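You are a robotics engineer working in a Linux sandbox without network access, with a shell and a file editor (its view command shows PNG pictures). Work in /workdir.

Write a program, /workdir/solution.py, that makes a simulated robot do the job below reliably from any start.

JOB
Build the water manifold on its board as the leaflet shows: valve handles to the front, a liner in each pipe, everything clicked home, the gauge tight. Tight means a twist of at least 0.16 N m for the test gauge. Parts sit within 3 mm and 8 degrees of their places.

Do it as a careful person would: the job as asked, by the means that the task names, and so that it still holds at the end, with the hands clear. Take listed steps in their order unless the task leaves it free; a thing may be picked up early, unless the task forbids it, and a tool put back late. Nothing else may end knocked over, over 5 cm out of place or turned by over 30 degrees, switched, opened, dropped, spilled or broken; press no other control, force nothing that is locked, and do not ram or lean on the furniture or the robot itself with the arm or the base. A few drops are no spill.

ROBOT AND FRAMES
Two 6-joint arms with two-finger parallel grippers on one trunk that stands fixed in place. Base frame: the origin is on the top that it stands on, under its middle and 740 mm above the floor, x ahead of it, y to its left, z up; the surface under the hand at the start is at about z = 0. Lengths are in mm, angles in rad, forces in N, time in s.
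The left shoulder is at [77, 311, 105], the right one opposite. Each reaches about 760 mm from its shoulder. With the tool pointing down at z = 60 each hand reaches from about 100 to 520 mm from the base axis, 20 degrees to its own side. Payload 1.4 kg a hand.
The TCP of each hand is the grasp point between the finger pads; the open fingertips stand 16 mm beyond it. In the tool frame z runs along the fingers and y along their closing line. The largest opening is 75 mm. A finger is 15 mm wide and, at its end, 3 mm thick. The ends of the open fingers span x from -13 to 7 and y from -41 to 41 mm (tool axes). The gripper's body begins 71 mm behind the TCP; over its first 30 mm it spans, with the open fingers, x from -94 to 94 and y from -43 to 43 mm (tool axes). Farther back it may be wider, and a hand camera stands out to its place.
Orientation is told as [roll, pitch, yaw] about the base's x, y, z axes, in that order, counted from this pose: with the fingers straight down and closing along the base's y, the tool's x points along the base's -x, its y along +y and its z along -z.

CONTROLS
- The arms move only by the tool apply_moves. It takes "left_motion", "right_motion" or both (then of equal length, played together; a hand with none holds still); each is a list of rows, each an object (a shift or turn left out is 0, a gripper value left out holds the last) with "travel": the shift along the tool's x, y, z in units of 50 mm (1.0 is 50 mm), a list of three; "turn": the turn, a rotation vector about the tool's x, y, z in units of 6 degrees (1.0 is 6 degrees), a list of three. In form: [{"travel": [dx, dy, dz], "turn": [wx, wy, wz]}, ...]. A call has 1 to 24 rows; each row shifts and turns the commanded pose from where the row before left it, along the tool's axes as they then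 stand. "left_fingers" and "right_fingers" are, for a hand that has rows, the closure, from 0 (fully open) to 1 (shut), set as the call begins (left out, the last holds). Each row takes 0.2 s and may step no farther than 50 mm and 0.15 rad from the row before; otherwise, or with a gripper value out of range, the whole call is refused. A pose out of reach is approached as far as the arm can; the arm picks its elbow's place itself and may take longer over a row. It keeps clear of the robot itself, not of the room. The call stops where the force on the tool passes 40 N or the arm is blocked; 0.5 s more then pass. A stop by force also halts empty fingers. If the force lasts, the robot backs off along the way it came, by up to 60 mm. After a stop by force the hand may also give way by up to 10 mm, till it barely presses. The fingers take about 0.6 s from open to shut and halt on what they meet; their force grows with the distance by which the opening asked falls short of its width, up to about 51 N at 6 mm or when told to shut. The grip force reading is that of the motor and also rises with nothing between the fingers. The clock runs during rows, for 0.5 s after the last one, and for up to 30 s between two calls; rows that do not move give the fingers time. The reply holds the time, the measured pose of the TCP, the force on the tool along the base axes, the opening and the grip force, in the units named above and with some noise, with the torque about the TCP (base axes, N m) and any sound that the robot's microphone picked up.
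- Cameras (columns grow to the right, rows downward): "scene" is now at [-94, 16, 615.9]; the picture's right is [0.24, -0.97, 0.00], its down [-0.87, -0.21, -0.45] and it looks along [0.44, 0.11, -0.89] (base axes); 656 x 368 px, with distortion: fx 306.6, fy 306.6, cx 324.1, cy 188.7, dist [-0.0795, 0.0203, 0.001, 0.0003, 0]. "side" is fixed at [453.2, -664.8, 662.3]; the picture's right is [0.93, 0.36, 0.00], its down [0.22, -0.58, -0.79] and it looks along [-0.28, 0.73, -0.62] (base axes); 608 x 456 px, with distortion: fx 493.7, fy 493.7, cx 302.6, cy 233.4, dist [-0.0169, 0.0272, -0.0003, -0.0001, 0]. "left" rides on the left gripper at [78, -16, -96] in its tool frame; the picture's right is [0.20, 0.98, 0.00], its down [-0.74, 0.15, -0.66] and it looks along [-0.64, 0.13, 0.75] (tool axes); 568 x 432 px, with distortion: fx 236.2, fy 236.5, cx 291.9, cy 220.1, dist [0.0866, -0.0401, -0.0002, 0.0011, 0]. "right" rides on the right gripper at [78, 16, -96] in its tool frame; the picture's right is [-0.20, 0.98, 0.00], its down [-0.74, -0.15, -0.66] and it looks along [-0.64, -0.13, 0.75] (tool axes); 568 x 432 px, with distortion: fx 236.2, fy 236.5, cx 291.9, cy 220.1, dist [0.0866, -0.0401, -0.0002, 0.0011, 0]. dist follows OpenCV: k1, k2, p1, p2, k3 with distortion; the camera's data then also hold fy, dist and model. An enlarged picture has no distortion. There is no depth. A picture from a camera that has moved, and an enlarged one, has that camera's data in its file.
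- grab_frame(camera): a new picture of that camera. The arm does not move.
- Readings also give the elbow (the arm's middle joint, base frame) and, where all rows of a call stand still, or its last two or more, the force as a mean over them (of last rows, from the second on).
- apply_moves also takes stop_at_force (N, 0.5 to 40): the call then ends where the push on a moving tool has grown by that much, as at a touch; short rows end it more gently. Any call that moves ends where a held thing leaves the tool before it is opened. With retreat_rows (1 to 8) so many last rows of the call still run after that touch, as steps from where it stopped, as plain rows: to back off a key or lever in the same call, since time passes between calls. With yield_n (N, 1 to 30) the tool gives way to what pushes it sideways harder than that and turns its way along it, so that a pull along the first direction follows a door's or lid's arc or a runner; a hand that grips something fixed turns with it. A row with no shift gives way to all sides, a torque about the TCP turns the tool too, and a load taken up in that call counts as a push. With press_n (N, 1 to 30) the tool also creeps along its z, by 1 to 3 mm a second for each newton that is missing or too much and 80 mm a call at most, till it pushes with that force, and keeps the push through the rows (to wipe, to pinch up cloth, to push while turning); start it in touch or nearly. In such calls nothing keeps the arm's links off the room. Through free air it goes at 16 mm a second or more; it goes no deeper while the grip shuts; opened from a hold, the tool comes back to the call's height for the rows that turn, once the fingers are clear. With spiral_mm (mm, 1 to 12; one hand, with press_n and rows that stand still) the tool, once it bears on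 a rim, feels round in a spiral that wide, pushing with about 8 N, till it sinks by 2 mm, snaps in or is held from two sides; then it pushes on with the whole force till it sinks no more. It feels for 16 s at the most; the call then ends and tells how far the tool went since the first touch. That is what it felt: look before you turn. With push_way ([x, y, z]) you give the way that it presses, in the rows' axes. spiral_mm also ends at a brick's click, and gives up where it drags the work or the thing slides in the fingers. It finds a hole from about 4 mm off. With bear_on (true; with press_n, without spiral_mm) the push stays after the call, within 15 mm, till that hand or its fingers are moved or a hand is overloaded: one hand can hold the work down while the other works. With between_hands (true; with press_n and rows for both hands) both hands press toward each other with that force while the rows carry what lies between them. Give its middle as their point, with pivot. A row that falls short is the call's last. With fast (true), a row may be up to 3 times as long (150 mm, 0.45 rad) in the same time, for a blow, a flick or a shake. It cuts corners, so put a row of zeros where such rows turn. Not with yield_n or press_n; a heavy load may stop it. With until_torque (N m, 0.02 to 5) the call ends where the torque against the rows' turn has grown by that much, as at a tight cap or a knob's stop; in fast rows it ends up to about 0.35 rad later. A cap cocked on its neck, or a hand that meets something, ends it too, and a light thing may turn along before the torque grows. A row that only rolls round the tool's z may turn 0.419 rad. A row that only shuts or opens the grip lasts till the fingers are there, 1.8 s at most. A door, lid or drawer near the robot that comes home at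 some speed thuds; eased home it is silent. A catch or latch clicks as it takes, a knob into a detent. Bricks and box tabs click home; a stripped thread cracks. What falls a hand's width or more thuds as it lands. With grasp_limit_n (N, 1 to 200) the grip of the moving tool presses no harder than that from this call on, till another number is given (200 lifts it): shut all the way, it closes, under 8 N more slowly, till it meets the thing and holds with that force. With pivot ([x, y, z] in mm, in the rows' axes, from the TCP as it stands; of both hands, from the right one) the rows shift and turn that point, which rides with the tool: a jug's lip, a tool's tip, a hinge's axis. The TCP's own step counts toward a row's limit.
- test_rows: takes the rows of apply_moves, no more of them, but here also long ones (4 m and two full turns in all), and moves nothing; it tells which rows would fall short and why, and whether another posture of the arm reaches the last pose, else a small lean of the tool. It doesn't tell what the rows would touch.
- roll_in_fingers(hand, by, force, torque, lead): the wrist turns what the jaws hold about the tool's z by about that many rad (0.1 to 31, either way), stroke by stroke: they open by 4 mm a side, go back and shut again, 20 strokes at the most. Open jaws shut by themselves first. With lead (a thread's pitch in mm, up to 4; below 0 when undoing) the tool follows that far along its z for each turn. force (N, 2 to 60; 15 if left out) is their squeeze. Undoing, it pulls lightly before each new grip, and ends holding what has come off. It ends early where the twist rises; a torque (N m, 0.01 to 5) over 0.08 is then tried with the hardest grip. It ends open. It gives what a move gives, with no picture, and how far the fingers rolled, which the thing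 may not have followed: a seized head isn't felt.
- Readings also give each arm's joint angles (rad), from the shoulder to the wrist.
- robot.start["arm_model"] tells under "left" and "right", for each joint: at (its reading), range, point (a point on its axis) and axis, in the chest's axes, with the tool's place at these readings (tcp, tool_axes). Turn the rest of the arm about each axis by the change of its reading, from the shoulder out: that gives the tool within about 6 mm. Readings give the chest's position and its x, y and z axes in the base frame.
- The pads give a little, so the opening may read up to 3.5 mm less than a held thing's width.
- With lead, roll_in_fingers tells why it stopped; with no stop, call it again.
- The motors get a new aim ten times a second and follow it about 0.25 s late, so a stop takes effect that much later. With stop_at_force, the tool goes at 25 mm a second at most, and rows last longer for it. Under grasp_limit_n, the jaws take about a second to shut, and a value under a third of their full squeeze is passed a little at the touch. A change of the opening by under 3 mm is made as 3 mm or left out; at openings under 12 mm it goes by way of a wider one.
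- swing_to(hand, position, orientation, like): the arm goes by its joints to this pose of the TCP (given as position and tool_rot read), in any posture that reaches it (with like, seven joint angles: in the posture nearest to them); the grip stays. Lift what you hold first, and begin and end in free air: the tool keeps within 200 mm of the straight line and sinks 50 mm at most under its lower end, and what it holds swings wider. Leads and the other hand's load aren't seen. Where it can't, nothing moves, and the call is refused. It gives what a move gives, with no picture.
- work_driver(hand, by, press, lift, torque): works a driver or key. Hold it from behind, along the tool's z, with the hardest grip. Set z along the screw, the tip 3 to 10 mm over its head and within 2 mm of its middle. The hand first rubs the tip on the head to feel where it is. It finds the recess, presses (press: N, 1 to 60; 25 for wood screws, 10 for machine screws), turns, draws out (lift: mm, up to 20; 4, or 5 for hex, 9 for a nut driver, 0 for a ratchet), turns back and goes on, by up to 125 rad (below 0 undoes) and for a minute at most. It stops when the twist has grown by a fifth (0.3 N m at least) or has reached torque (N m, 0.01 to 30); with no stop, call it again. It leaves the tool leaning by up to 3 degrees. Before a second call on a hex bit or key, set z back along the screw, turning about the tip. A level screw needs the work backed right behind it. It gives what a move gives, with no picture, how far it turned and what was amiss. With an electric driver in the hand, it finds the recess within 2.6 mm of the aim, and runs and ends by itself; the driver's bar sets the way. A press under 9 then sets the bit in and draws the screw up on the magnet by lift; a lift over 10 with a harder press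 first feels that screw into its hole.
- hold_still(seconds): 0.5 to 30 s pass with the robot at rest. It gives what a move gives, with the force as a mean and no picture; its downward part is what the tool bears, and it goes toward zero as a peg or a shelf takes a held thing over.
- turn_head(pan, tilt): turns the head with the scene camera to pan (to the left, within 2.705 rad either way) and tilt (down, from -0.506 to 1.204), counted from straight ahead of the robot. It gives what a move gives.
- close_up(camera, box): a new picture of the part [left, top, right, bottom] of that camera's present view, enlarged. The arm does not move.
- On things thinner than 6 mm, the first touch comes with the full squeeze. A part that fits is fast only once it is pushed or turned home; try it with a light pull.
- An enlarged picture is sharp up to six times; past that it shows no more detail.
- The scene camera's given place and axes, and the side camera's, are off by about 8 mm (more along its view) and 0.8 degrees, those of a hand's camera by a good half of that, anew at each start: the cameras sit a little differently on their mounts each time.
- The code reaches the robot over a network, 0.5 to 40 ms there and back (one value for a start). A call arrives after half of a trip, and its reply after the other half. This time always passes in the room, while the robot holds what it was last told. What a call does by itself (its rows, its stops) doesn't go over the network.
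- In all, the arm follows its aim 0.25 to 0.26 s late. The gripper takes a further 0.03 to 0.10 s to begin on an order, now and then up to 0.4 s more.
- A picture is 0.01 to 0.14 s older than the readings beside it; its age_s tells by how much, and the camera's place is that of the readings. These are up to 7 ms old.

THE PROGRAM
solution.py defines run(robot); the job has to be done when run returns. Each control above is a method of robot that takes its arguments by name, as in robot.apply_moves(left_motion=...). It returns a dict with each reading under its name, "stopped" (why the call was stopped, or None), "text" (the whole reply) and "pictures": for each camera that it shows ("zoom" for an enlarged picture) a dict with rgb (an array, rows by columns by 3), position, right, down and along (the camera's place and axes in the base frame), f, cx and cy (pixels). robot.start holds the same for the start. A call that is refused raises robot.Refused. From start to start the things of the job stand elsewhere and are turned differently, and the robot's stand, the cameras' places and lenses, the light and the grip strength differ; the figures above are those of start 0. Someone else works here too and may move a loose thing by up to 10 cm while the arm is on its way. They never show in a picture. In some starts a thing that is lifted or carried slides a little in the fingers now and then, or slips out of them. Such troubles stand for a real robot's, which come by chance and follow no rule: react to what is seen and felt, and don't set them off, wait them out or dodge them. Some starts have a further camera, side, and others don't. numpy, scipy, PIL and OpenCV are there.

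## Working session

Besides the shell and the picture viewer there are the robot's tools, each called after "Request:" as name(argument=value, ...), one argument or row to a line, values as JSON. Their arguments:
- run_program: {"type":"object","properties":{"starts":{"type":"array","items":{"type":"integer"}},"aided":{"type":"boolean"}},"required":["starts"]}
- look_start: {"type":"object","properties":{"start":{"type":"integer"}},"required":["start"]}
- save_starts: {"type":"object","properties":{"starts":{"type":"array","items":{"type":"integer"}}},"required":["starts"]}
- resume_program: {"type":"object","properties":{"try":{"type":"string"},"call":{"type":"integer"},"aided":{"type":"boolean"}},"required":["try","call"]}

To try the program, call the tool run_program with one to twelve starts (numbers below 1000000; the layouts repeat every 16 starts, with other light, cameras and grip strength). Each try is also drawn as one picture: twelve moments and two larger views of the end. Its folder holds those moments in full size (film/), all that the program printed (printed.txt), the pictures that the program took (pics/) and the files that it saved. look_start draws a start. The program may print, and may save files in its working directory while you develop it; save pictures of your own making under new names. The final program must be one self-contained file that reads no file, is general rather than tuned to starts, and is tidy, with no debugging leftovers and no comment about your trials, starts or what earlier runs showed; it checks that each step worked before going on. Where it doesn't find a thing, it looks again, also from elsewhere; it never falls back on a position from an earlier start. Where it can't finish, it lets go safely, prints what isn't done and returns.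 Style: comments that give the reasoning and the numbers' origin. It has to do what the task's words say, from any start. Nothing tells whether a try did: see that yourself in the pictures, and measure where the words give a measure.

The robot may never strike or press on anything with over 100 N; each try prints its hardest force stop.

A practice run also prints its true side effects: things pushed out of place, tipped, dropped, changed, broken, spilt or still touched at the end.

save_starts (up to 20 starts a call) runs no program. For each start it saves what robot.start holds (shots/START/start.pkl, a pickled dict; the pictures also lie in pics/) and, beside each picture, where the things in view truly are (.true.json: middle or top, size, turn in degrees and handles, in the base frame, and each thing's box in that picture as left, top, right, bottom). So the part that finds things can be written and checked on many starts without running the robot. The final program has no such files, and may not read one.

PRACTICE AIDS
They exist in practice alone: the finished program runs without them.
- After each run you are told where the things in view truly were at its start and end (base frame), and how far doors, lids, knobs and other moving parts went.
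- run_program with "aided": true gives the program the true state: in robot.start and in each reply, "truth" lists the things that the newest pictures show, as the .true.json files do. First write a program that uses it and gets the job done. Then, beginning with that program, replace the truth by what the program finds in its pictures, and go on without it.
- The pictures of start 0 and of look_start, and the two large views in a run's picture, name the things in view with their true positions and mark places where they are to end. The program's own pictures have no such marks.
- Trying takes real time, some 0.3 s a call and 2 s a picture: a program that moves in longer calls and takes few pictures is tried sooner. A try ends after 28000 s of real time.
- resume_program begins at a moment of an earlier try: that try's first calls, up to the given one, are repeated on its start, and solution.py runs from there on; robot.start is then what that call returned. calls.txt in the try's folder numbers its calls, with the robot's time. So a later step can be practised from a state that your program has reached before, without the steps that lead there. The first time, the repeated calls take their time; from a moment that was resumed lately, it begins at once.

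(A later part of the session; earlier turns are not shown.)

```bash
cd /workdir && cat src/h_plan.py src/i_job.py dev/harness.py dev/x3.py dev/lib.py dev/show.py
```

```text
# ---------------------------------------------------------------------------------------------
# Choosing the hand and the grasp
# ---------------------------------------------------------------------------------------------

Grip = namedtuple('Grip', 'width point pad headings alike depth push')
Move = namedtuple('Move', 'cost hand grasp parent seat')
HEADINGS = np.arange(0, 360, 15)
PITCHES = np.arange(-20, 61, 5)

# For each kind of part: its width in the fingers; a point of it, and the point of the pads (x, z)
# that goes there; the headings from which it can be taken; the turns that leave it looking the same;
# how deep it goes into its seat; and the hardest push that it may need.
GRIPS = {
    'bar': Grip(26, (0, -4, 15.5), (0, 3), (90, 270), (0,), CRADLE_TOP - CRADLE_FLOOR, 10),
    'clamp': Grip(24, (0, 0, 10), (0.5, 9), (0, 180), (0, 180), PIN_TOP - CRADLE_TOP, 35),
    'gauge': Grip(50, (0, 0, 38), (0, 0), HEADINGS, HEADINGS, 12, 5),
    'valve': Grip(26, (0, 0, 55), (-1, 0), (330, 345, 0, 15, 30), (0,), 22, 35),
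    'pipe': Grip(15.8, (0, 0, 70), (-1, 0), HEADINGS, HEADINGS, 22, 35),
    'liner': Grip(15.2, (0, 0, 19.2), (1.5, 10.5), HEADINGS, HEADINGS, 18.5, 15),
    'cap': Grip(26, (0, 0, 20), (-1, 3), HEADINGS, HEADINGS, 22, 35),
}
SPARE = 20      # how much wider than a part the fingers go down round it
HOVER = 14      # how high over its seat's mouth a part arrives


def grasps(kind):
    """The tool's pose in the part's frame, for each pitch and heading."""
    grip = GRIPS[kind]
    return (shift(*grip.point) @ spin(2, HEADINGS * DEG) @ spin(1, np.pi - PITCHES[:, None] * DEG)
            @ shift(-grip.pad[0], 0, -grip.pad[1]))


class Planner:
    def __init__(self, world):
        self.world = world

    def rises(self, name, pose):
        """How far over its grasp the hand looks at a part, and how far it lifts it."""
        heights = carry(pose, self.world.things[name].shape.corners())[:, 2]
        tips = carry(pose, np.array([GRIPS[kind_of(name)].point]))[0, 2] - 17 + GRIPS[kind_of(name)].pad[1]
        return max(Room.LOOSE_TOP, heights.max()) + 14 - tips, (100 if kind_of(name) == 'pipe' else 80) - heights.min()

    def raised(self, hand, tools, rise):
        """Tool poses so much higher, leaning outward where the wrist would else be at its stop."""
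        poses = shift(z=rise) @ tools
        wrist = self.world.read_for(hand, np.nan_to_num(posture(hand, poses), nan=1.0))[..., 3]
        out = poses[..., :2, 3] - arm_base(hand)[:2, 3]
        yaw = np.arctan2(out[..., 1], out[..., 0])
        turn = spin(2, yaw) @ spin(1, -np.clip(wrist + 0.16 - JOINT_HIGH[3], 0, 0.25)) @ spin(2, -yaw)
        poses[..., :3, :3] = (turn @ poses)[..., :3, :3]
        return poses

    def rate(self, room, name, pose, stops, opening, push=0.0):
        """The cost of each grasp for a part at a pose: by the joints' room and the gaps round the hand.

        Each stop is a rise over the pose and the floor that the hand has to clear there.
        """
        hand, tools = room.hand, pose @ grasps(kind_of(name))
        costs = np.zeros(tools.shape[:2])
        for rise, floor in stops:
            true = posture(hand, self.raised(hand, tools, rise) if floor else shift(z=rise) @ tools)
            live = np.isfinite(costs) & (joint_room(true) > -0.1)
            costs[~live] = np.inf
            if not live.any():
                break
            true = true[live]
            read = self.world.read_for(hand, true)
            slack = joint_room(read) - 0.035
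            if push and rise == stops[0][0]:
                slack = np.minimum(slack, joint_room(read + give(hand, read, -push * UP)))
            tips, rest = room.clearance(true, opening, None, floor)
            gap = np.minimum(tips - 3, rest - 7)
            cost = 0.5 * np.exp(-np.maximum(slack, 0) / 0.04) + np.exp(-np.maximum(gap, 0) / 4) + 0.1 * abs(true[:, 4:] - [np.pi / 2, 0]) @ [2, 0.5]
            costs[live] += np.where((slack > 0) & (gap > 0), cost, np.inf)
        return costs

    def taking(self, room, name, pose):
        look, lift = self.rises(name, pose)
        stops = [(3, 0), (25, 0), (look, Room.LOOSE_TOP), (lift, Room.LOOSE_TOP)]
        grip = GRIPS[kind_of(name)]
        costs = self.rate(room, name, pose, stops, grip.width + SPARE)
        return np.where(np.isin(HEADINGS, grip.headings), costs, np.inf)

    def seating(self, room, name, pose):
        grip = GRIPS[kind_of(name)]
        stops = [(11 if kind_of(name) == 'liner' else 4, 0), (grip.depth + HOVER, 0)]
        # A pitched hand pushes with its weak wrist, and its camera sees the seat from the side.
        costs = self.rate(room, name, pose, stops, grip.width + 10, grip.push) + (PITCHES[:, None] / 25) ** 2
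        if kind_of(name) == 'gauge':
            costs[PITCHES != 0] = np.inf
        return costs

    def best(self, hand, name, taking, leaving, parent, seat, turns):
        """The cheapest grasp that serves at both ends, with the part left in any of these turns."""
        total = np.array([taking + np.roll(leaving, -list(HEADINGS).index(turn), 1) for turn in turns])
        turn, pitch, heading_ = np.unravel_index(total.argmin(), total.shape)
        return Move(total.min(), hand, grasps(kind_of(name))[pitch, heading_], parent, seat @ spin(2, turns[turn] * DEG))

    def plan(self, name, parent, seat, at_work):
        """The next move of a part: to its seat, or else to a place from which it can be taken there."""
        world, grip = self.world, GRIPS[kind_of(name)]
        rooms = {hand: Room(world, hand, [name, *SIDE]) for hand in SIDE}
        # Changing arms takes time, so the one that is at work is preferred.
        taking = {hand: self.taking(rooms[hand], name, world.pose(name)) + 0.8 * (hand != at_work) for hand in SIDE}
        seating = {hand: self.seating(rooms[hand], name, world.pose(parent) @ seat) for hand in SIDE}
        move = min((self.best(hand, name, taking[hand], seating[hand], parent, seat, grip.alike) for hand in SIDE),
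                   key=lambda move: move.cost)
        if not np.isfinite(move.cost):
            raise Trouble(f'no grasp takes the {name} to its place')
        return move


# ---------------------------------------------------------------------------------------------
# The job
# ---------------------------------------------------------------------------------------------

BAR_WEIGHT = 6.5


def steps():
    """The leaflet's steps: each part, the thing it sits on, and its pose there."""
    yield 'bar', 'board', shift(z=CRADLE_FLOOR)
    yield 'first clamp', 'board', shift(0, PIN_Y, CRADLE_TOP)
    yield 'second clamp', 'board', shift(0, -PIN_Y, CRADLE_TOP)
    yield 'gauge', 'bar', shift(0, PORT_Y, PORT_TOP - GRIPS['gauge'].depth)
    for colour in OUTLETS:
        yield colour + ' valve', 'bar', shift(0, STUB_Y[colour], STUB_TOP - GRIPS['valve'].depth)
    for kind, under, top in (('pipe', 'valve', 66), ('liner', 'pipe', 84), ('cap', 'pipe', 85.5)):
        for colour in OUTLETS:
            yield f'{colour} {kind}', f'{colour} {under}', shift(z=top - GRIPS[kind].depth)


class Job:
    def __init__(self, robot):
        self.rig = Rig(robot)
        self.world = self.rig.world
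        self.finder, self.planner = Finder(self.rig), Planner(self.world)
        self.hand = None    # the one at work; the other is parked

    def use(self, hand):
        if self.hand not in (hand, None):
            self.rig.park(self.hand)
        self.hand = hand

    def approach(self, name, parent, seat):
        """Brings a hand over a part, and returns the move once the part is seen right under it."""
        world, rig = self.world, self.rig
        seen = False
        for _ in range(8):
            if not self.finder.known(name):
                self.finder.look_again()
                self.hand, seen = None, False
            if not self.finder.known(name):
                raise Trouble(f'the {name} is not to be found')
            move = self.planner.plan(name, parent, seat, self.hand)
            pose = world.pose(name)
            above = self.planner.raised(move.hand, pose @ move.grasp, self.planner.rises(name, pose)[0])
            off = as_six(inverse(world.pose(move.hand)) @ above)
            if seen and move.hand == self.hand and length(off[:3]) < 30 and length(off[3:]) < 0.6:
                return move, above
            self.use(move.hand)
            rig.travel(move.hand, posture(move.hand, above), GRIPS[kind_of(name)].width + SPARE)
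            seen = self.finder.spot(move.hand, name)
        raise Trouble(f'the {name} cannot be made out')

    def pick(self, name, parent, seat):
        world, rig, grip = self.world, self.rig, GRIPS[kind_of(name)]
        move, above = self.approach(name, parent, seat)
        hand, pose = move.hand, world.pose(name)
        tool = pose @ move.grasp
        rig.steer(hand, above, 25)
        rig.steer(hand, shift(z=15) @ tool, 20)
        rig.servo(hand, tool, 1.8, pace=10)
        width = rig.set_fingers(hand, 0)
        if not grip.width - 4 < width < grip.width + 2:
            raise Trouble(f'the fingers did not close on the {name}')
        # The flat fingers square the part up and centre it; only its place in their plane stays.
        off = as_six(inverse(world.pose(hand)) @ tool) * [1, 0, 1, 0, 1, 0]
        self.hold(name, hand, nudge(off) @ inverse(move.grasp))
        rig.weight[hand] = BAR_WEIGHT * (name == 'bar')
        rig.steer(hand, shift(z=25) @ tool, 12)
        rig.servo(hand, self.planner.raised(hand, tool, self.planner.rises(name, pose)[1]), 6, pace=25)
        return move

    def hold(self, name, hand, pose):
        """Hangs a part on a hand. It may sit differently in the plane of the fingers, hardly across it."""
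        world = self.world
        world.put(name, hand, pose, np.zeros(6))
        moves = twist_map(inverse(pose)) * [1.5, 0.3, 1.5, 0.01, 0.04, 0.01]
        slot = world.things[name].slot
        world.cover[slot, slot] += moves @ moves.T
        world.doubt(slot, (0, 0, 0, 0, 0, 0.1 * (kind_of(name) == 'valve')))

    def held(self, name):
        """A held part's pose in the tool."""
        return inverse(self.world.pose(self.hand)) @ self.world.pose(name)

    def over(self, name, move, rise):
        """The tool's pose that has the held part so high over its seat."""
        return self.world.pose(move.parent) @ move.seat @ shift(z=rise) @ inverse(self.held(name))

    def offset(self, name, move):
        """Where the held part is thought to be, against its seat."""
        return as_six(inverse(self.world.pose(move.parent) @ move.seat) @ self.world.pose(name))

    def foot(self, name):
        corners = self.world.things[name].shape.corners()
        return carry(self.held(name), corners[corners[:, 2] < 0.1])

    def line_up(self, name, move):
        """Carries the held part to just over its seat's mouth."""
        world, rig, hand, grip = self.world, self.rig, self.hand, GRIPS[kind_of(name)]
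        load = world.things[name].shape, self.held(name)
        rig.travel(hand, posture(hand, self.over(name, move, grip.depth + HOVER)), load=load)
        if not self.finder.sight(hand, name):
            raise Trouble(f'the {name} or its seat cannot be made out')
        rig.servo(hand, self.over(name, move, grip.depth + 5), 1.2, self.foot(name))
        if not self.finder.sight(hand, name):
            raise Trouble(f'the {name} or its seat cannot be made out')

    def let_go(self, name, move):
        world, rig, hand, grip = self.world, self.rig, self.hand, GRIPS[kind_of(name)]
        rig.weight[hand] = 0.0
        rig.steer(hand, world.pose(hand), free=False)
        rig.set_fingers(hand, grip.width + 12)
        world.put(name, move.parent, move.seat, (0.3, 0.3, 0.5, 0.008, 0.008, 0.1 * (kind_of(name) == 'valve')))
        top = carry(world.pose(name), world.things[name].shape.corners())[:, 2].max()
        tool = world.pose(hand)
        rig.steer(hand, shift(z=15) @ tool, 15)
        rig.steer(hand, self.planner.raised(hand, tool, max(top, Room.LOOSE_TOP) + 28 - tool[2, 3]), 25)


# ==== DEV HARNESS ====
import pickle, time, traceback, os
np.set_printoptions(precision=2, suppress=True, linewidth=170)
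_OUT = open('out.txt', 'w'); _T0 = time.time(); _TAP = None; _JOB = None; RESUME = None; VERB = 1
def pr(*a): print('%3d %4.0f' % (_TAP.n, _TAP.t), *a, file=_OUT, flush=True)
_USUAL = ('left joints allow', 'right joints allow', 't:', 'left_', 'right_', 'chest', 'head pan')
class Tap:
    def __init__(s, robot):
        global _TAP; _TAP = s
        s.r, s.start, s.Refused = robot, robot.start, robot.Refused; s.n = 0; s.t = 0; s.truth = {}; s.keep('start', {}, robot.start)
    def keep(s, name, k, r):
        r = dict(r); s.t = r.get('t', s.t)
        for t in r.get('truth') or []: s.truth.setdefault(t['name'], {})[s.n] = s.truth.get(t['name'], {}).get(s.n, []) + [t]
        if r.get('pictures'):
            r['pictures'] = {c: dict(p, rgb=cv2.imencode('.png', p['rgb'])[1]) for c, p in r['pictures'].items() if c != 'side'}
        with open('log.pkl', 'ab') as f: pickle.dump((name, k, r), f)
    def __getattr__(s, name):
        if name.startswith('__'): raise AttributeError(name)
        def f(**k):
            r = getattr(s.r, name)(**k); s.n += 1; s.keep(name, k, r)
            odd = [l for l in r['text'].split('\n') if l and not l.startswith(_USUAL)]
            if odd and name not in ('grab_frame', 'close_up'): pr('>>', name, ' | '.join(odd)[:500])
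            return r
        return f
_TRUE = {'bar': 'brass manifold bar', 'clamp': 'saddle clamp', 'gauge': 'test gauge', 'liner': 'pipe liner'}
def true_of(name):
    k = kind_of(name); c = name.split()[0]
    key = _TRUE.get(k) or {'valve': c + ' ball valve', 'pipe': c + ' pipe length'}.get(k)
    if key not in _TAP.truth or not _JOB.finder.known(name): return ''
    n = max(_TAP.truth[key]); mid = carry(_JOB.world.pose(name), _JOB.world.things[name].shape.middle()[None])[0]
    t = min(_TAP.truth[key][n], key=lambda t: length(mid - t['centre']))
    return 'true@%d %s yaw %s tilt %s z %s est %s' % (n, t['centre'], t['yaw'], t['tilt'], t['foot_top_z'], mid.round(1))
def dump_state(job):
    w, r = job.world, job.rig
    return dict(state=w.state.copy(), cover=w.cover.copy(), things={n: (t.parent, t.pose) for n, t in w.things.items()}, slots={n: t.slot for n, t in w.things.items()}, q=dict(w.q), opening=dict(w.opening), head=w.head,
                aim=dict(r.aim), sag={h: v.copy() for h, v in r.sag.items()}, weight=dict(r.weight), table=r.table_colour, hand=job.hand, n=_TAP.n)
def load_state(job, S):
    w, r = job.world, job.rig
    w.state, w.cover, w.q, w.opening, w.head = S['state'].copy(), S['cover'].copy(), dict(S['q']), dict(S['opening']), S['head']
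    for n, (p, T) in S['things'].items(): w.things[n].parent, w.things[n].pose = p, T
    r.aim, r.sag, r.weight, r.table_colour, job.hand = dict(S['aim']), dict(S['sag']), dict(S['weight']), S['table'], S['hand']
def checkpoint(tag, **more):
    pickle.dump(dict(dump_state(_JOB), **more), open('state_%03d.pkl' % _TAP.n, 'wb')); pr('== checkpoint', tag)
def start_job(robot):
    global _JOB
    tap = Tap(robot)
    if RESUME: tap.start = dict(robot.start, pictures={})
    _JOB = Job(tap); S = None
    if RESUME: S = pickle.load(open(RESUME, 'rb')); load_state(_JOB, S); tap.n = S['n']
    return _JOB, S
_vinit = View.__init__
def _vi(s, camera, picture, table):
    _vinit(s, camera, picture, table); s.raw = picture['rgb']; s.n = _TAP.n; s.over = None
    if _JOB.hand:
        with open('views.pkl', 'ab') as f: pickle.dump(('before', s.n, camera, small(dump_state(_JOB))), f)
def small(S): return dict(S, cover=S['cover'].astype(np.float32))
View.__init__ = _vi
_fit = World.fit
def _f(s, view, names):
    m = _fit(s, view, names); m.view = view
    if view.camera != 'scene' or VERB > 1:
        pr('   fit', view.camera, 'strain %.1f' % m.strain, '; '.join('%s %d/%d/%d' % (n, 100 * m.shown[n], 100 * m.edges[n], 100 * m.colour[n]) for n in names if m.shown[n] > .05))
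    return m
World.fit = _f
_acc = World.accept
def _a(s, m):
    _acc(s, m); v = m.view; sc = 1.6
    if v.over is None: v.over = cv2.resize(np.ascontiguousarray(v.raw[:, :, ::-1]), None, fx=sc, fy=sc, interpolation=cv2.INTER_CUBIC)
    for p, h in zip(m.samples.pixels, m.hit): cv2.circle(v.over, tuple(int(a) for a in ((p + .5) * sc - .5) * 16), 13, (0, 255, 0) if h else (255, 0, 255), -1, cv2.LINE_AA, 4)
    cv2.imwrite('fit_%03d.jpg' % v.n, v.over)
    if _JOB.hand:
        with open('views.pkl', 'ab') as f: pickle.dump(('after', v.n, v.camera, dict(dump_state(_JOB), cover=None, names=[n for n in m.edges if m.good(n, .12)])), f)
World.accept = _a
_steer = Rig.steer
def _s(s, hand, pose, *a, **k):
    r = _steer(s, hand, pose, *a, **k); T = s.world.pose(hand)
    if VERB: pr('   steer', hand[0], pose[:3, 3].round(0), 'miss', (T[:3, 3] - pose[:3, 3]).round(1), (as_six(T @ inverse(pose))[3:] * 1e3).round(0), 'sag', (s.sag[hand] * 1e3).round(0), 'F', s.reply[hand + '_force'], a[1:] or '', k or '')
    return r
Rig.steer = _s
_plan = Planner.plan
def _p(s, name, *a):
    m = _plan(s, name, *a); pr('plan', name, m.hand, '%.2f' % m.cost, 'pitch', round(180 - lean(m.grasp) / DEG), m.parent, true_of(name)); return m
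Planner.plan = _p
def off(job,name,move):
    o=job.offset(name,move); return 'off %s sd %s'%((o*[1,1,1,1e3,1e3,1e3]).round(1), job.world.spread(name,move.parent,job.world.pose(name)[:3,3])[:3].round(2))
def zoom(job,name,move):
    w=job.world; c=w.things[name].shape.corners(); pts=np.vstack([carry(w.pose(name),c),carry(w.pose(move.parent)@move.seat,c)])
    v=job.rig.view(job.hand); job.rig.close_up(v,pts)
def ramp(job,name,move,forces):
    w,rig,h=job.world,job.rig,job.hand
    q=w.read_for(h,posture(h,job.over(name,move,0))); rig.heard=''
    last=0
    for f in forces:
        ok=rig.play(h,[rig.lead(h,q,g) for g in np.linspace(last,f,3)[1:]]); last=f
        pr('push',f,off(job,name,move),rig.reply[h+'_force'])
        if not ok or 'click' in rig.heard: break
    if ok: rig.play(h,[rig.lead(h,q,g) for g in np.linspace(last,0,4)[1:]])
    pr('eased',off(job,name,move))
def do(job,name,parent,seat):
    w,rig=job.world,job.rig; k=kind_of(name); g=GRIPS[k]
    move=job.pick(name,parent,seat); h=move.hand; pr('width',w.opening[h])
    job.line_up(name,move); pr(off(job,name,move),true_of(name)); checkpoint(name+' hover',move=tuple(move),name=name)
    rig.servo(h,job.over(name,move,g.depth+3),.7,job.foot(name)); pr(off(job,name,move))
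    for z in (g.depth-3,g.depth-8)+((4,-5) if k=='bar' else ()):
        rig.steer(h,job.over(name,move,z),4 if z>10 else 8,free=False); pr(z,off(job,name,move))
    job.finder.sight(h,name); pr(off(job,name,move),true_of(name)); checkpoint(name+' down',move=tuple(move),name=name)
    if k=='gauge':
        ramp(job,name,move,[3])
        for i in range(3):
            r=rig.call('roll_in_fingers',hand=h,by=31.,force=15,torque=.25,lead=1.4); rig.lose_aim(h); pr(off(job,name,move)); rig.view(h); pr(true_of(name))
            if 'stop' in r['text']: break
    elif k!='bar': ramp(job,name,move,[4,8,12,16,20,25,30,35])
    job.let_go(name,move); v=rig.view(h); job.finder.settle(v,job.finder.in_sight(v)); pr(off(job,name,move),true_of(name)); checkpoint(name+' done',name=name)
def run(robot):
    job,S=start_job(robot); w,rig=job.world,job.rig
    try:
        job.finder.survey(); checkpoint('survey')
        for st in list(steps())[:3]: do(job,*st)
    except Exception: pr(traceback.format_exc())
import glob,pickle,json,time,sys,os
for _f in sorted(glob.glob('/workdir/src/*.py')): exec(compile(open(_f).read(),_f,'exec'))
np.set_printoptions(precision=3,suppress=True,linewidth=170)
def draw(view,rgb,samples,hit=None,sc=1.6,extra=None):
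    m=cv2.resize(np.ascontiguousarray(rgb[:,:,::-1]),None,fx=sc,fy=sc,interpolation=cv2.INTER_CUBIC)
    def dot(p,c,r=14):
        if abs(p).max()<5000: cv2.circle(m,tuple(int(a) for a in ((p+.5)*sc-.5)*16),r,c,-1,cv2.LINE_AA,4)
    if samples is not None:
        for i,p in enumerate(samples.pixels): dot(p,(0,255,0) if hit is None or hit[i] else (255,0,255))
    if extra is not None:
        for p in extra: dot(p,(255,255,0))
    return m
def head_pose(pic):
    A=np.array([pic['right'],pic['down'],pic['along']],float); u,_,v=np.linalg.svd(A); T=shift(*pic['position']); T[:3,:3]=(u@v).T; return T
def truth(s):
    T={}
    for f in sorted(glob.glob(f'/workdir/shots/{s}/pics/*.true.json')):
        for t in json.load(open(f))['things']: T[(t['name'],tuple(t['centre']))]=t
    return list(T.values())
def mont(ims,cols,name,w=None):
    w=w or ims[0].shape[1]; ims=[cv2.resize(m,(w,int(w*m.shape[0]/m.shape[1])),interpolation=cv2.INTER_AREA) for m in ims]; rows=[]
    for i in range(0,len(ims),cols):
        r=ims[i:i+cols]; H=max(m.shape[0] for m in r)
        rows.append(np.hstack([np.pad(m,((0,H-m.shape[0]),(0,0),(0,0))) for m in r]+[np.zeros((H,w,3),np.uint8)]*(cols-len(r))))
    cv2.imwrite(name,np.vstack(rows))
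def load_log(d):
    L=[]
    with open(os.path.join(d,'log.pkl'),'rb') as f:
        while True:
            try: L.append(pickle.load(f))
            except EOFError: return L
def unpack(r):
    r=dict(r)
    if r.get('pictures'): r['pictures']={c:dict(p,rgb=cv2.imdecode(p['rgb'],1)) for c,p in r['pictures'].items()}
    return r
class Replay:
    Refused=Exception
    def __init__(s,d): s.L=load_log(d); s.start=unpack(s.L[0][2]); s.i=0
    def __getattr__(s,name):
        def f(**k):
            j=s.i+1
            while j<len(s.L) and s.L[j][0]!=name and name!='apply_moves': j+=1
            if j<len(s.L) and s.L[j][0]==name: s.i=j
            return unpack(s.L[s.i][2])
        return f
_V=View
class View(_V):
    def __init__(s,c,p,t): _V.__init__(s,c,p,t); s.table=t; s.raw=p['rgb']
def rundir(n): return glob.glob(f'/workdir/runs/{n}*')[0]
def load_state(job,S):
    w,r=job.world,job.rig
    w.state,w.q,w.opening,w.head=S['state'].copy(),dict(S['q']),dict(S['opening']),S['head']
    if S['cover'] is not None: w.cover=S['cover'].astype(float)
    for n,(p,T) in S['things'].items(): w.things[n].parent,w.things[n].pose=p,T
    r.aim,r.sag,r.weight,r.table_colour,job.hand=dict(S['aim']),dict(S['sag']),dict(S['weight']),S['table'],S['hand']
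def load_all(f):
    L=[]
    with open(f,'rb') as f:
        while True:
            try: L.append(pickle.load(f))
            except EOFError: return L
import sys,glob,cv2,numpy as np
d=glob.glob('/workdir/runs/'+sys.argv[1]+'*')[0] if not sys.argv[1].startswith('/') else sys.argv[1]
ims=[]
for a in sys.argv[3:]:
    crop=None
    if ':' in a: a,crop=a.split(':'); crop=[float(c) for c in crop.split(',')]
    f=(glob.glob(f'{d}/fit_{int(a):03d}.jpg') if a.isdigit() else glob.glob(f'{d}/{a}')) or glob.glob(f'{d}/pics/{int(a)+1:03d}_*.png')
    m=cv2.imread(f[0]); H,W=m.shape[:2]
    if crop: m=m[int(crop[1]*H):int(crop[3]*H),int(crop[0]*W):int(crop[2]*W)]
    cols=int(sys.argv[2]); w=min(900,1800//cols); m=cv2.resize(m,(w,int(w*m.shape[0]/m.shape[1])),interpolation=cv2.INTER_AREA if m.shape[1]>w else cv2.INTER_CUBIC); cv2.putText(m,a,(5,20),0,.6,(0,255,255),2); ims.append(m)
rows=[]
for i in range(0,len(ims),cols):
    r=ims[i:i+cols]; H=max(m.shape[0] for m in r); rows.append(np.hstack([np.pad(m,((0,H-m.shape[0]),(0,0),(0,0))) for m in r]+[np.zeros((H,w,3),np.uint8)]*(cols-len(r))))
cv2.imwrite('/workdir/view/m.png',np.vstack(rows))
```

View /workdir/start0/pics/000_scene.png

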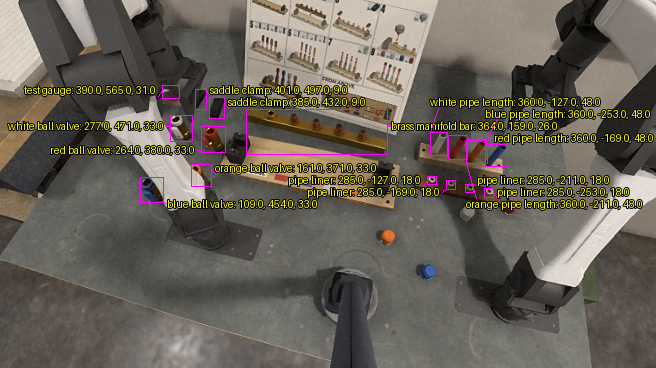

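View /workdir/start0/pics/000_side.png

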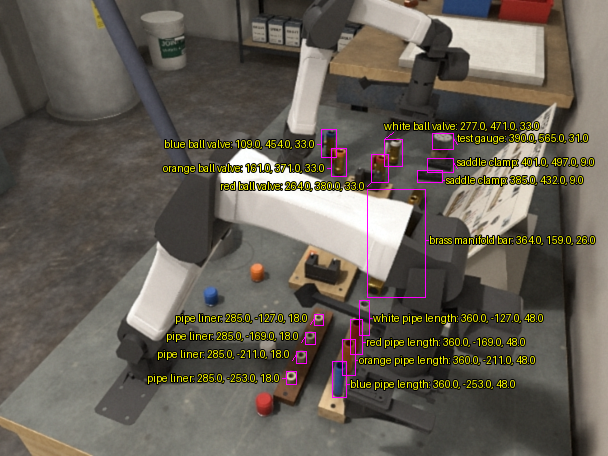

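```bash
cd /workdir && cat runs/010_start0/out.txt | cut -c1-220 | head -70; ls runs/010_start0 runs/010_start0/pics | head -100
```

```text
  0    0    fit left strain 1.0 left finger -1 94/94/50; left finger 1 94/94/50
  2    8    fit right strain 2.2 right finger -1 96/96/50; right finger 1 96/83/50
 13   18 == checkpoint survey
 13   18 plan bar left 1.61 pitch 0 board true@13 [364.0, 159.0, 26.0] yaw -93.0 tilt 0 z [0.0, 51.0] est [374.4 156.9  25.5]
 16   49    fit left strain 3.6 board 39/63/91; bar 76/65/39; pipe rack 27/70/83
 16   49    fit left strain 2.8 board 39/62/91; pipe rack 28/70/83
 16   49    fit left strain 1.0 bar 78/63/41
 16   49    fit left strain 1.2 bar 80/28/41
 16   49    fit left strain 1.3 bar 94/53/31
 16   49    fit left strain 0.9 bar 59/72/36
 16   49    fit left strain 1.3 bar 76/65/39
 16   49    fit left strain 3.3 bar 78/52/36
 26   60 plan bar left 1.61 pitch 0 board true@26 [364.0, 159.0, 26.0] yaw -93.0 tilt 0 z [0.0, 51.0] est [374.3 157.   25.5]
 29   74    fit left strain 2.5 board 40/56/95; bar 74/55/69; pipe rack 40/72/89; white pipe 5/80/15
 29   74    fit left strain 1.2 bar 75/56/80
 29   74    fit left strain 1.6 bar 74/58/71
 29   74 plan bar left 0.98 pitch 0 board true@29 [364.0, 159.0, 26.0] yaw -93.0 tilt 0 z [0.0, 51.0] est [372.6 148.4  25.5]
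 32   81    fit left strain 3.3 board 33/60/98; bar 74/73/83; first clamp 95/68/92; second clamp 64/69/96; white valve 7/47/56; orange valve 35/54/7
 32   81    fit left strain 2.7 board 33/60/98; bar 74/74/83; first clamp 95/67/92; second clamp 47/66/93
 32   81    fit left strain 2.1 bar 76/82/96
 32   81    fit left strain 1.2 bar 74/77/84
 32   81 plan bar left 0.81 pitch 0 board true@32 [364.0, 159.0, 26.0] yaw -93.0 tilt 0 z [0.0, 51.0] est [373.5 157.6  25.6]
 35   88    fit left strain 1.9 board 39/54/95; bar 75/54/68; pipe rack 35/78/89
 35   88    fit left strain 0.4 bar 76/48/76
 35   88    fit left strain 1.1 bar 75/54/67
 35   88 plan bar left 0.98 pitch 0 board true@35 [364.0, 159.0, 26.0] yaw -93.0 tilt 0 z [0.0, 51.0] est [372.1 148.4  25.5]
 38   96    fit left strain 2.6 board 33/59/98; bar 74/76/85; first clamp 100/87/95; second clamp 25/83/50; orange valve 41/74/3
 38   96    fit left strain 1.6 board 33/60/98; bar 74/76/85; first clamp 100/88/95; second clamp 24/82/50
 38   96    fit left strain 0.7 bar 74/78/86
 38   96    fit left strain 1.4 bar 76/82/96
 38   96 plan bar left 0.81 pitch 0 board true@38 [364.0, 159.0, 26.0] yaw -93.0 tilt 0 z [0.0, 51.0] est [373.1 157.3  25.5]
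 41  103    fit left strain 1.3 board 39/54/95; bar 75/53/64; pipe rack 31/75/83
 41  103    fit left strain 1.2 bar 75/54/64
 41  103    fit left strain 0.6 bar 76/52/75
 41  103 plan bar left 0.97 pitch 0 board true@41 [364.0, 159.0, 26.0] yaw -93.0 tilt 0 z [0.0, 51.0] est [372.2 148.4  25.5]
 44  111    fit left strain 2.1 board 32/69/98; bar 74/73/82; first clamp 100/86/92; second clamp 26/94/50; orange valve 43/77/10
 44  111    fit left strain 1.8 board 32/69/98; bar 74/73/82; first clamp 100/87/92; second clamp 26/94/50
 44  111    fit left strain 1.7 bar 75/82/94
 44  111    fit left strain 0.9 bar 74/75/82
 44  111 plan bar left 0.81 pitch 0 board true@44 [364.0, 159.0, 26.0] yaw -93.0 tilt 0 z [0.0, 51.0] est [372.2 157.2  25.5]
 47  118    fit left strain 1.9 board 39/55/95; bar 74/53/75; pipe rack 31/71/83
 47  118    fit left strain 1.3 bar 74/51/76
 47  118    fit left strain 0.5 bar 76/42/85
 47  118 Traceback (most recent call last):
  File "solution.py", line 1788, in run
    for st in list(steps())[:3]: do(job,*st)
                                 ~~^^^^^^^^^
  File "solution.py", line 1771, in do
    move=job.pick(name,parent,seat); h=move.hand; pr('width',w.opening[h])
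  File "solution.py", line 1606, in pick
    move, above = self.approach(name, parent, seat)
                  ~~~~~~~~~~~~~^^^^^^^^^^^^^^^^^^^^
  File "solution.py", line 1602, in approach
    raise Trouble(f'the {name} cannot be made out')
<run_path>.Trouble: the bar cannot be made out

runs/010_start0:
calls.txt
film
film.png
fit_000.jpg
fit_002.jpg
fit_005.jpg
fit_007.jpg
fit_008.jpg
fit_009.jpg
fit_010.jpg
fit_011.jpg
fit_012.jpg
fit_013.jpg
fit_016.jpg
fit_020.jpg
fit_021.jpg
fit_022.jpg
fit_029.jpg
fit_032.jpg
fit_035.jpg
fit_038.jpg
fit_041.jpg
fit_044.jpg
fit_047.jpg
log.pkl
out.txt
pics
printed.txt
solution.py
state_013.pkl
views.pkl

runs/010_start0/pics:
000_left.json
000_left.png
000_right.json
000_right.png
000_scene.json
000_scene.png
000_side.json
000_side.png
007_scene.json
007_scene.png
009_scene.json
009_scene.png
010_zoom.json
010_zoom.png
011_zoom.json
011_zoom.png
012_zoom.json
012_zoom.png
013_zoom.json
013_zoom.png
014_zoom.json
014_zoom.png
015_zoom.json
015_zoom.png
019_left.json
019_left.png
024_scene.json
024_scene.png
025_zoom.json
025_zoom.png
026_zoom.json
026_zoom.png
027_zoom.json
027_zoom.png
028_zoom.json
028_zoom.png
029_zoom.json
029_zoom.png
030_zoom.json
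030_zoom.png
034_left.json
034_left.png
038_left.json
038_left.png
042_left.json
042_left.png
046_left.json
046_left.png
050_left.json
050_left.png
054_left.json
054_left.png
058_left.json
058_left.png
```

```bash
cd /workdir && python3 dev/show.py 010 2 29 32 pics/019_left.png pics/038_left.png
```

```text
(no output)
```

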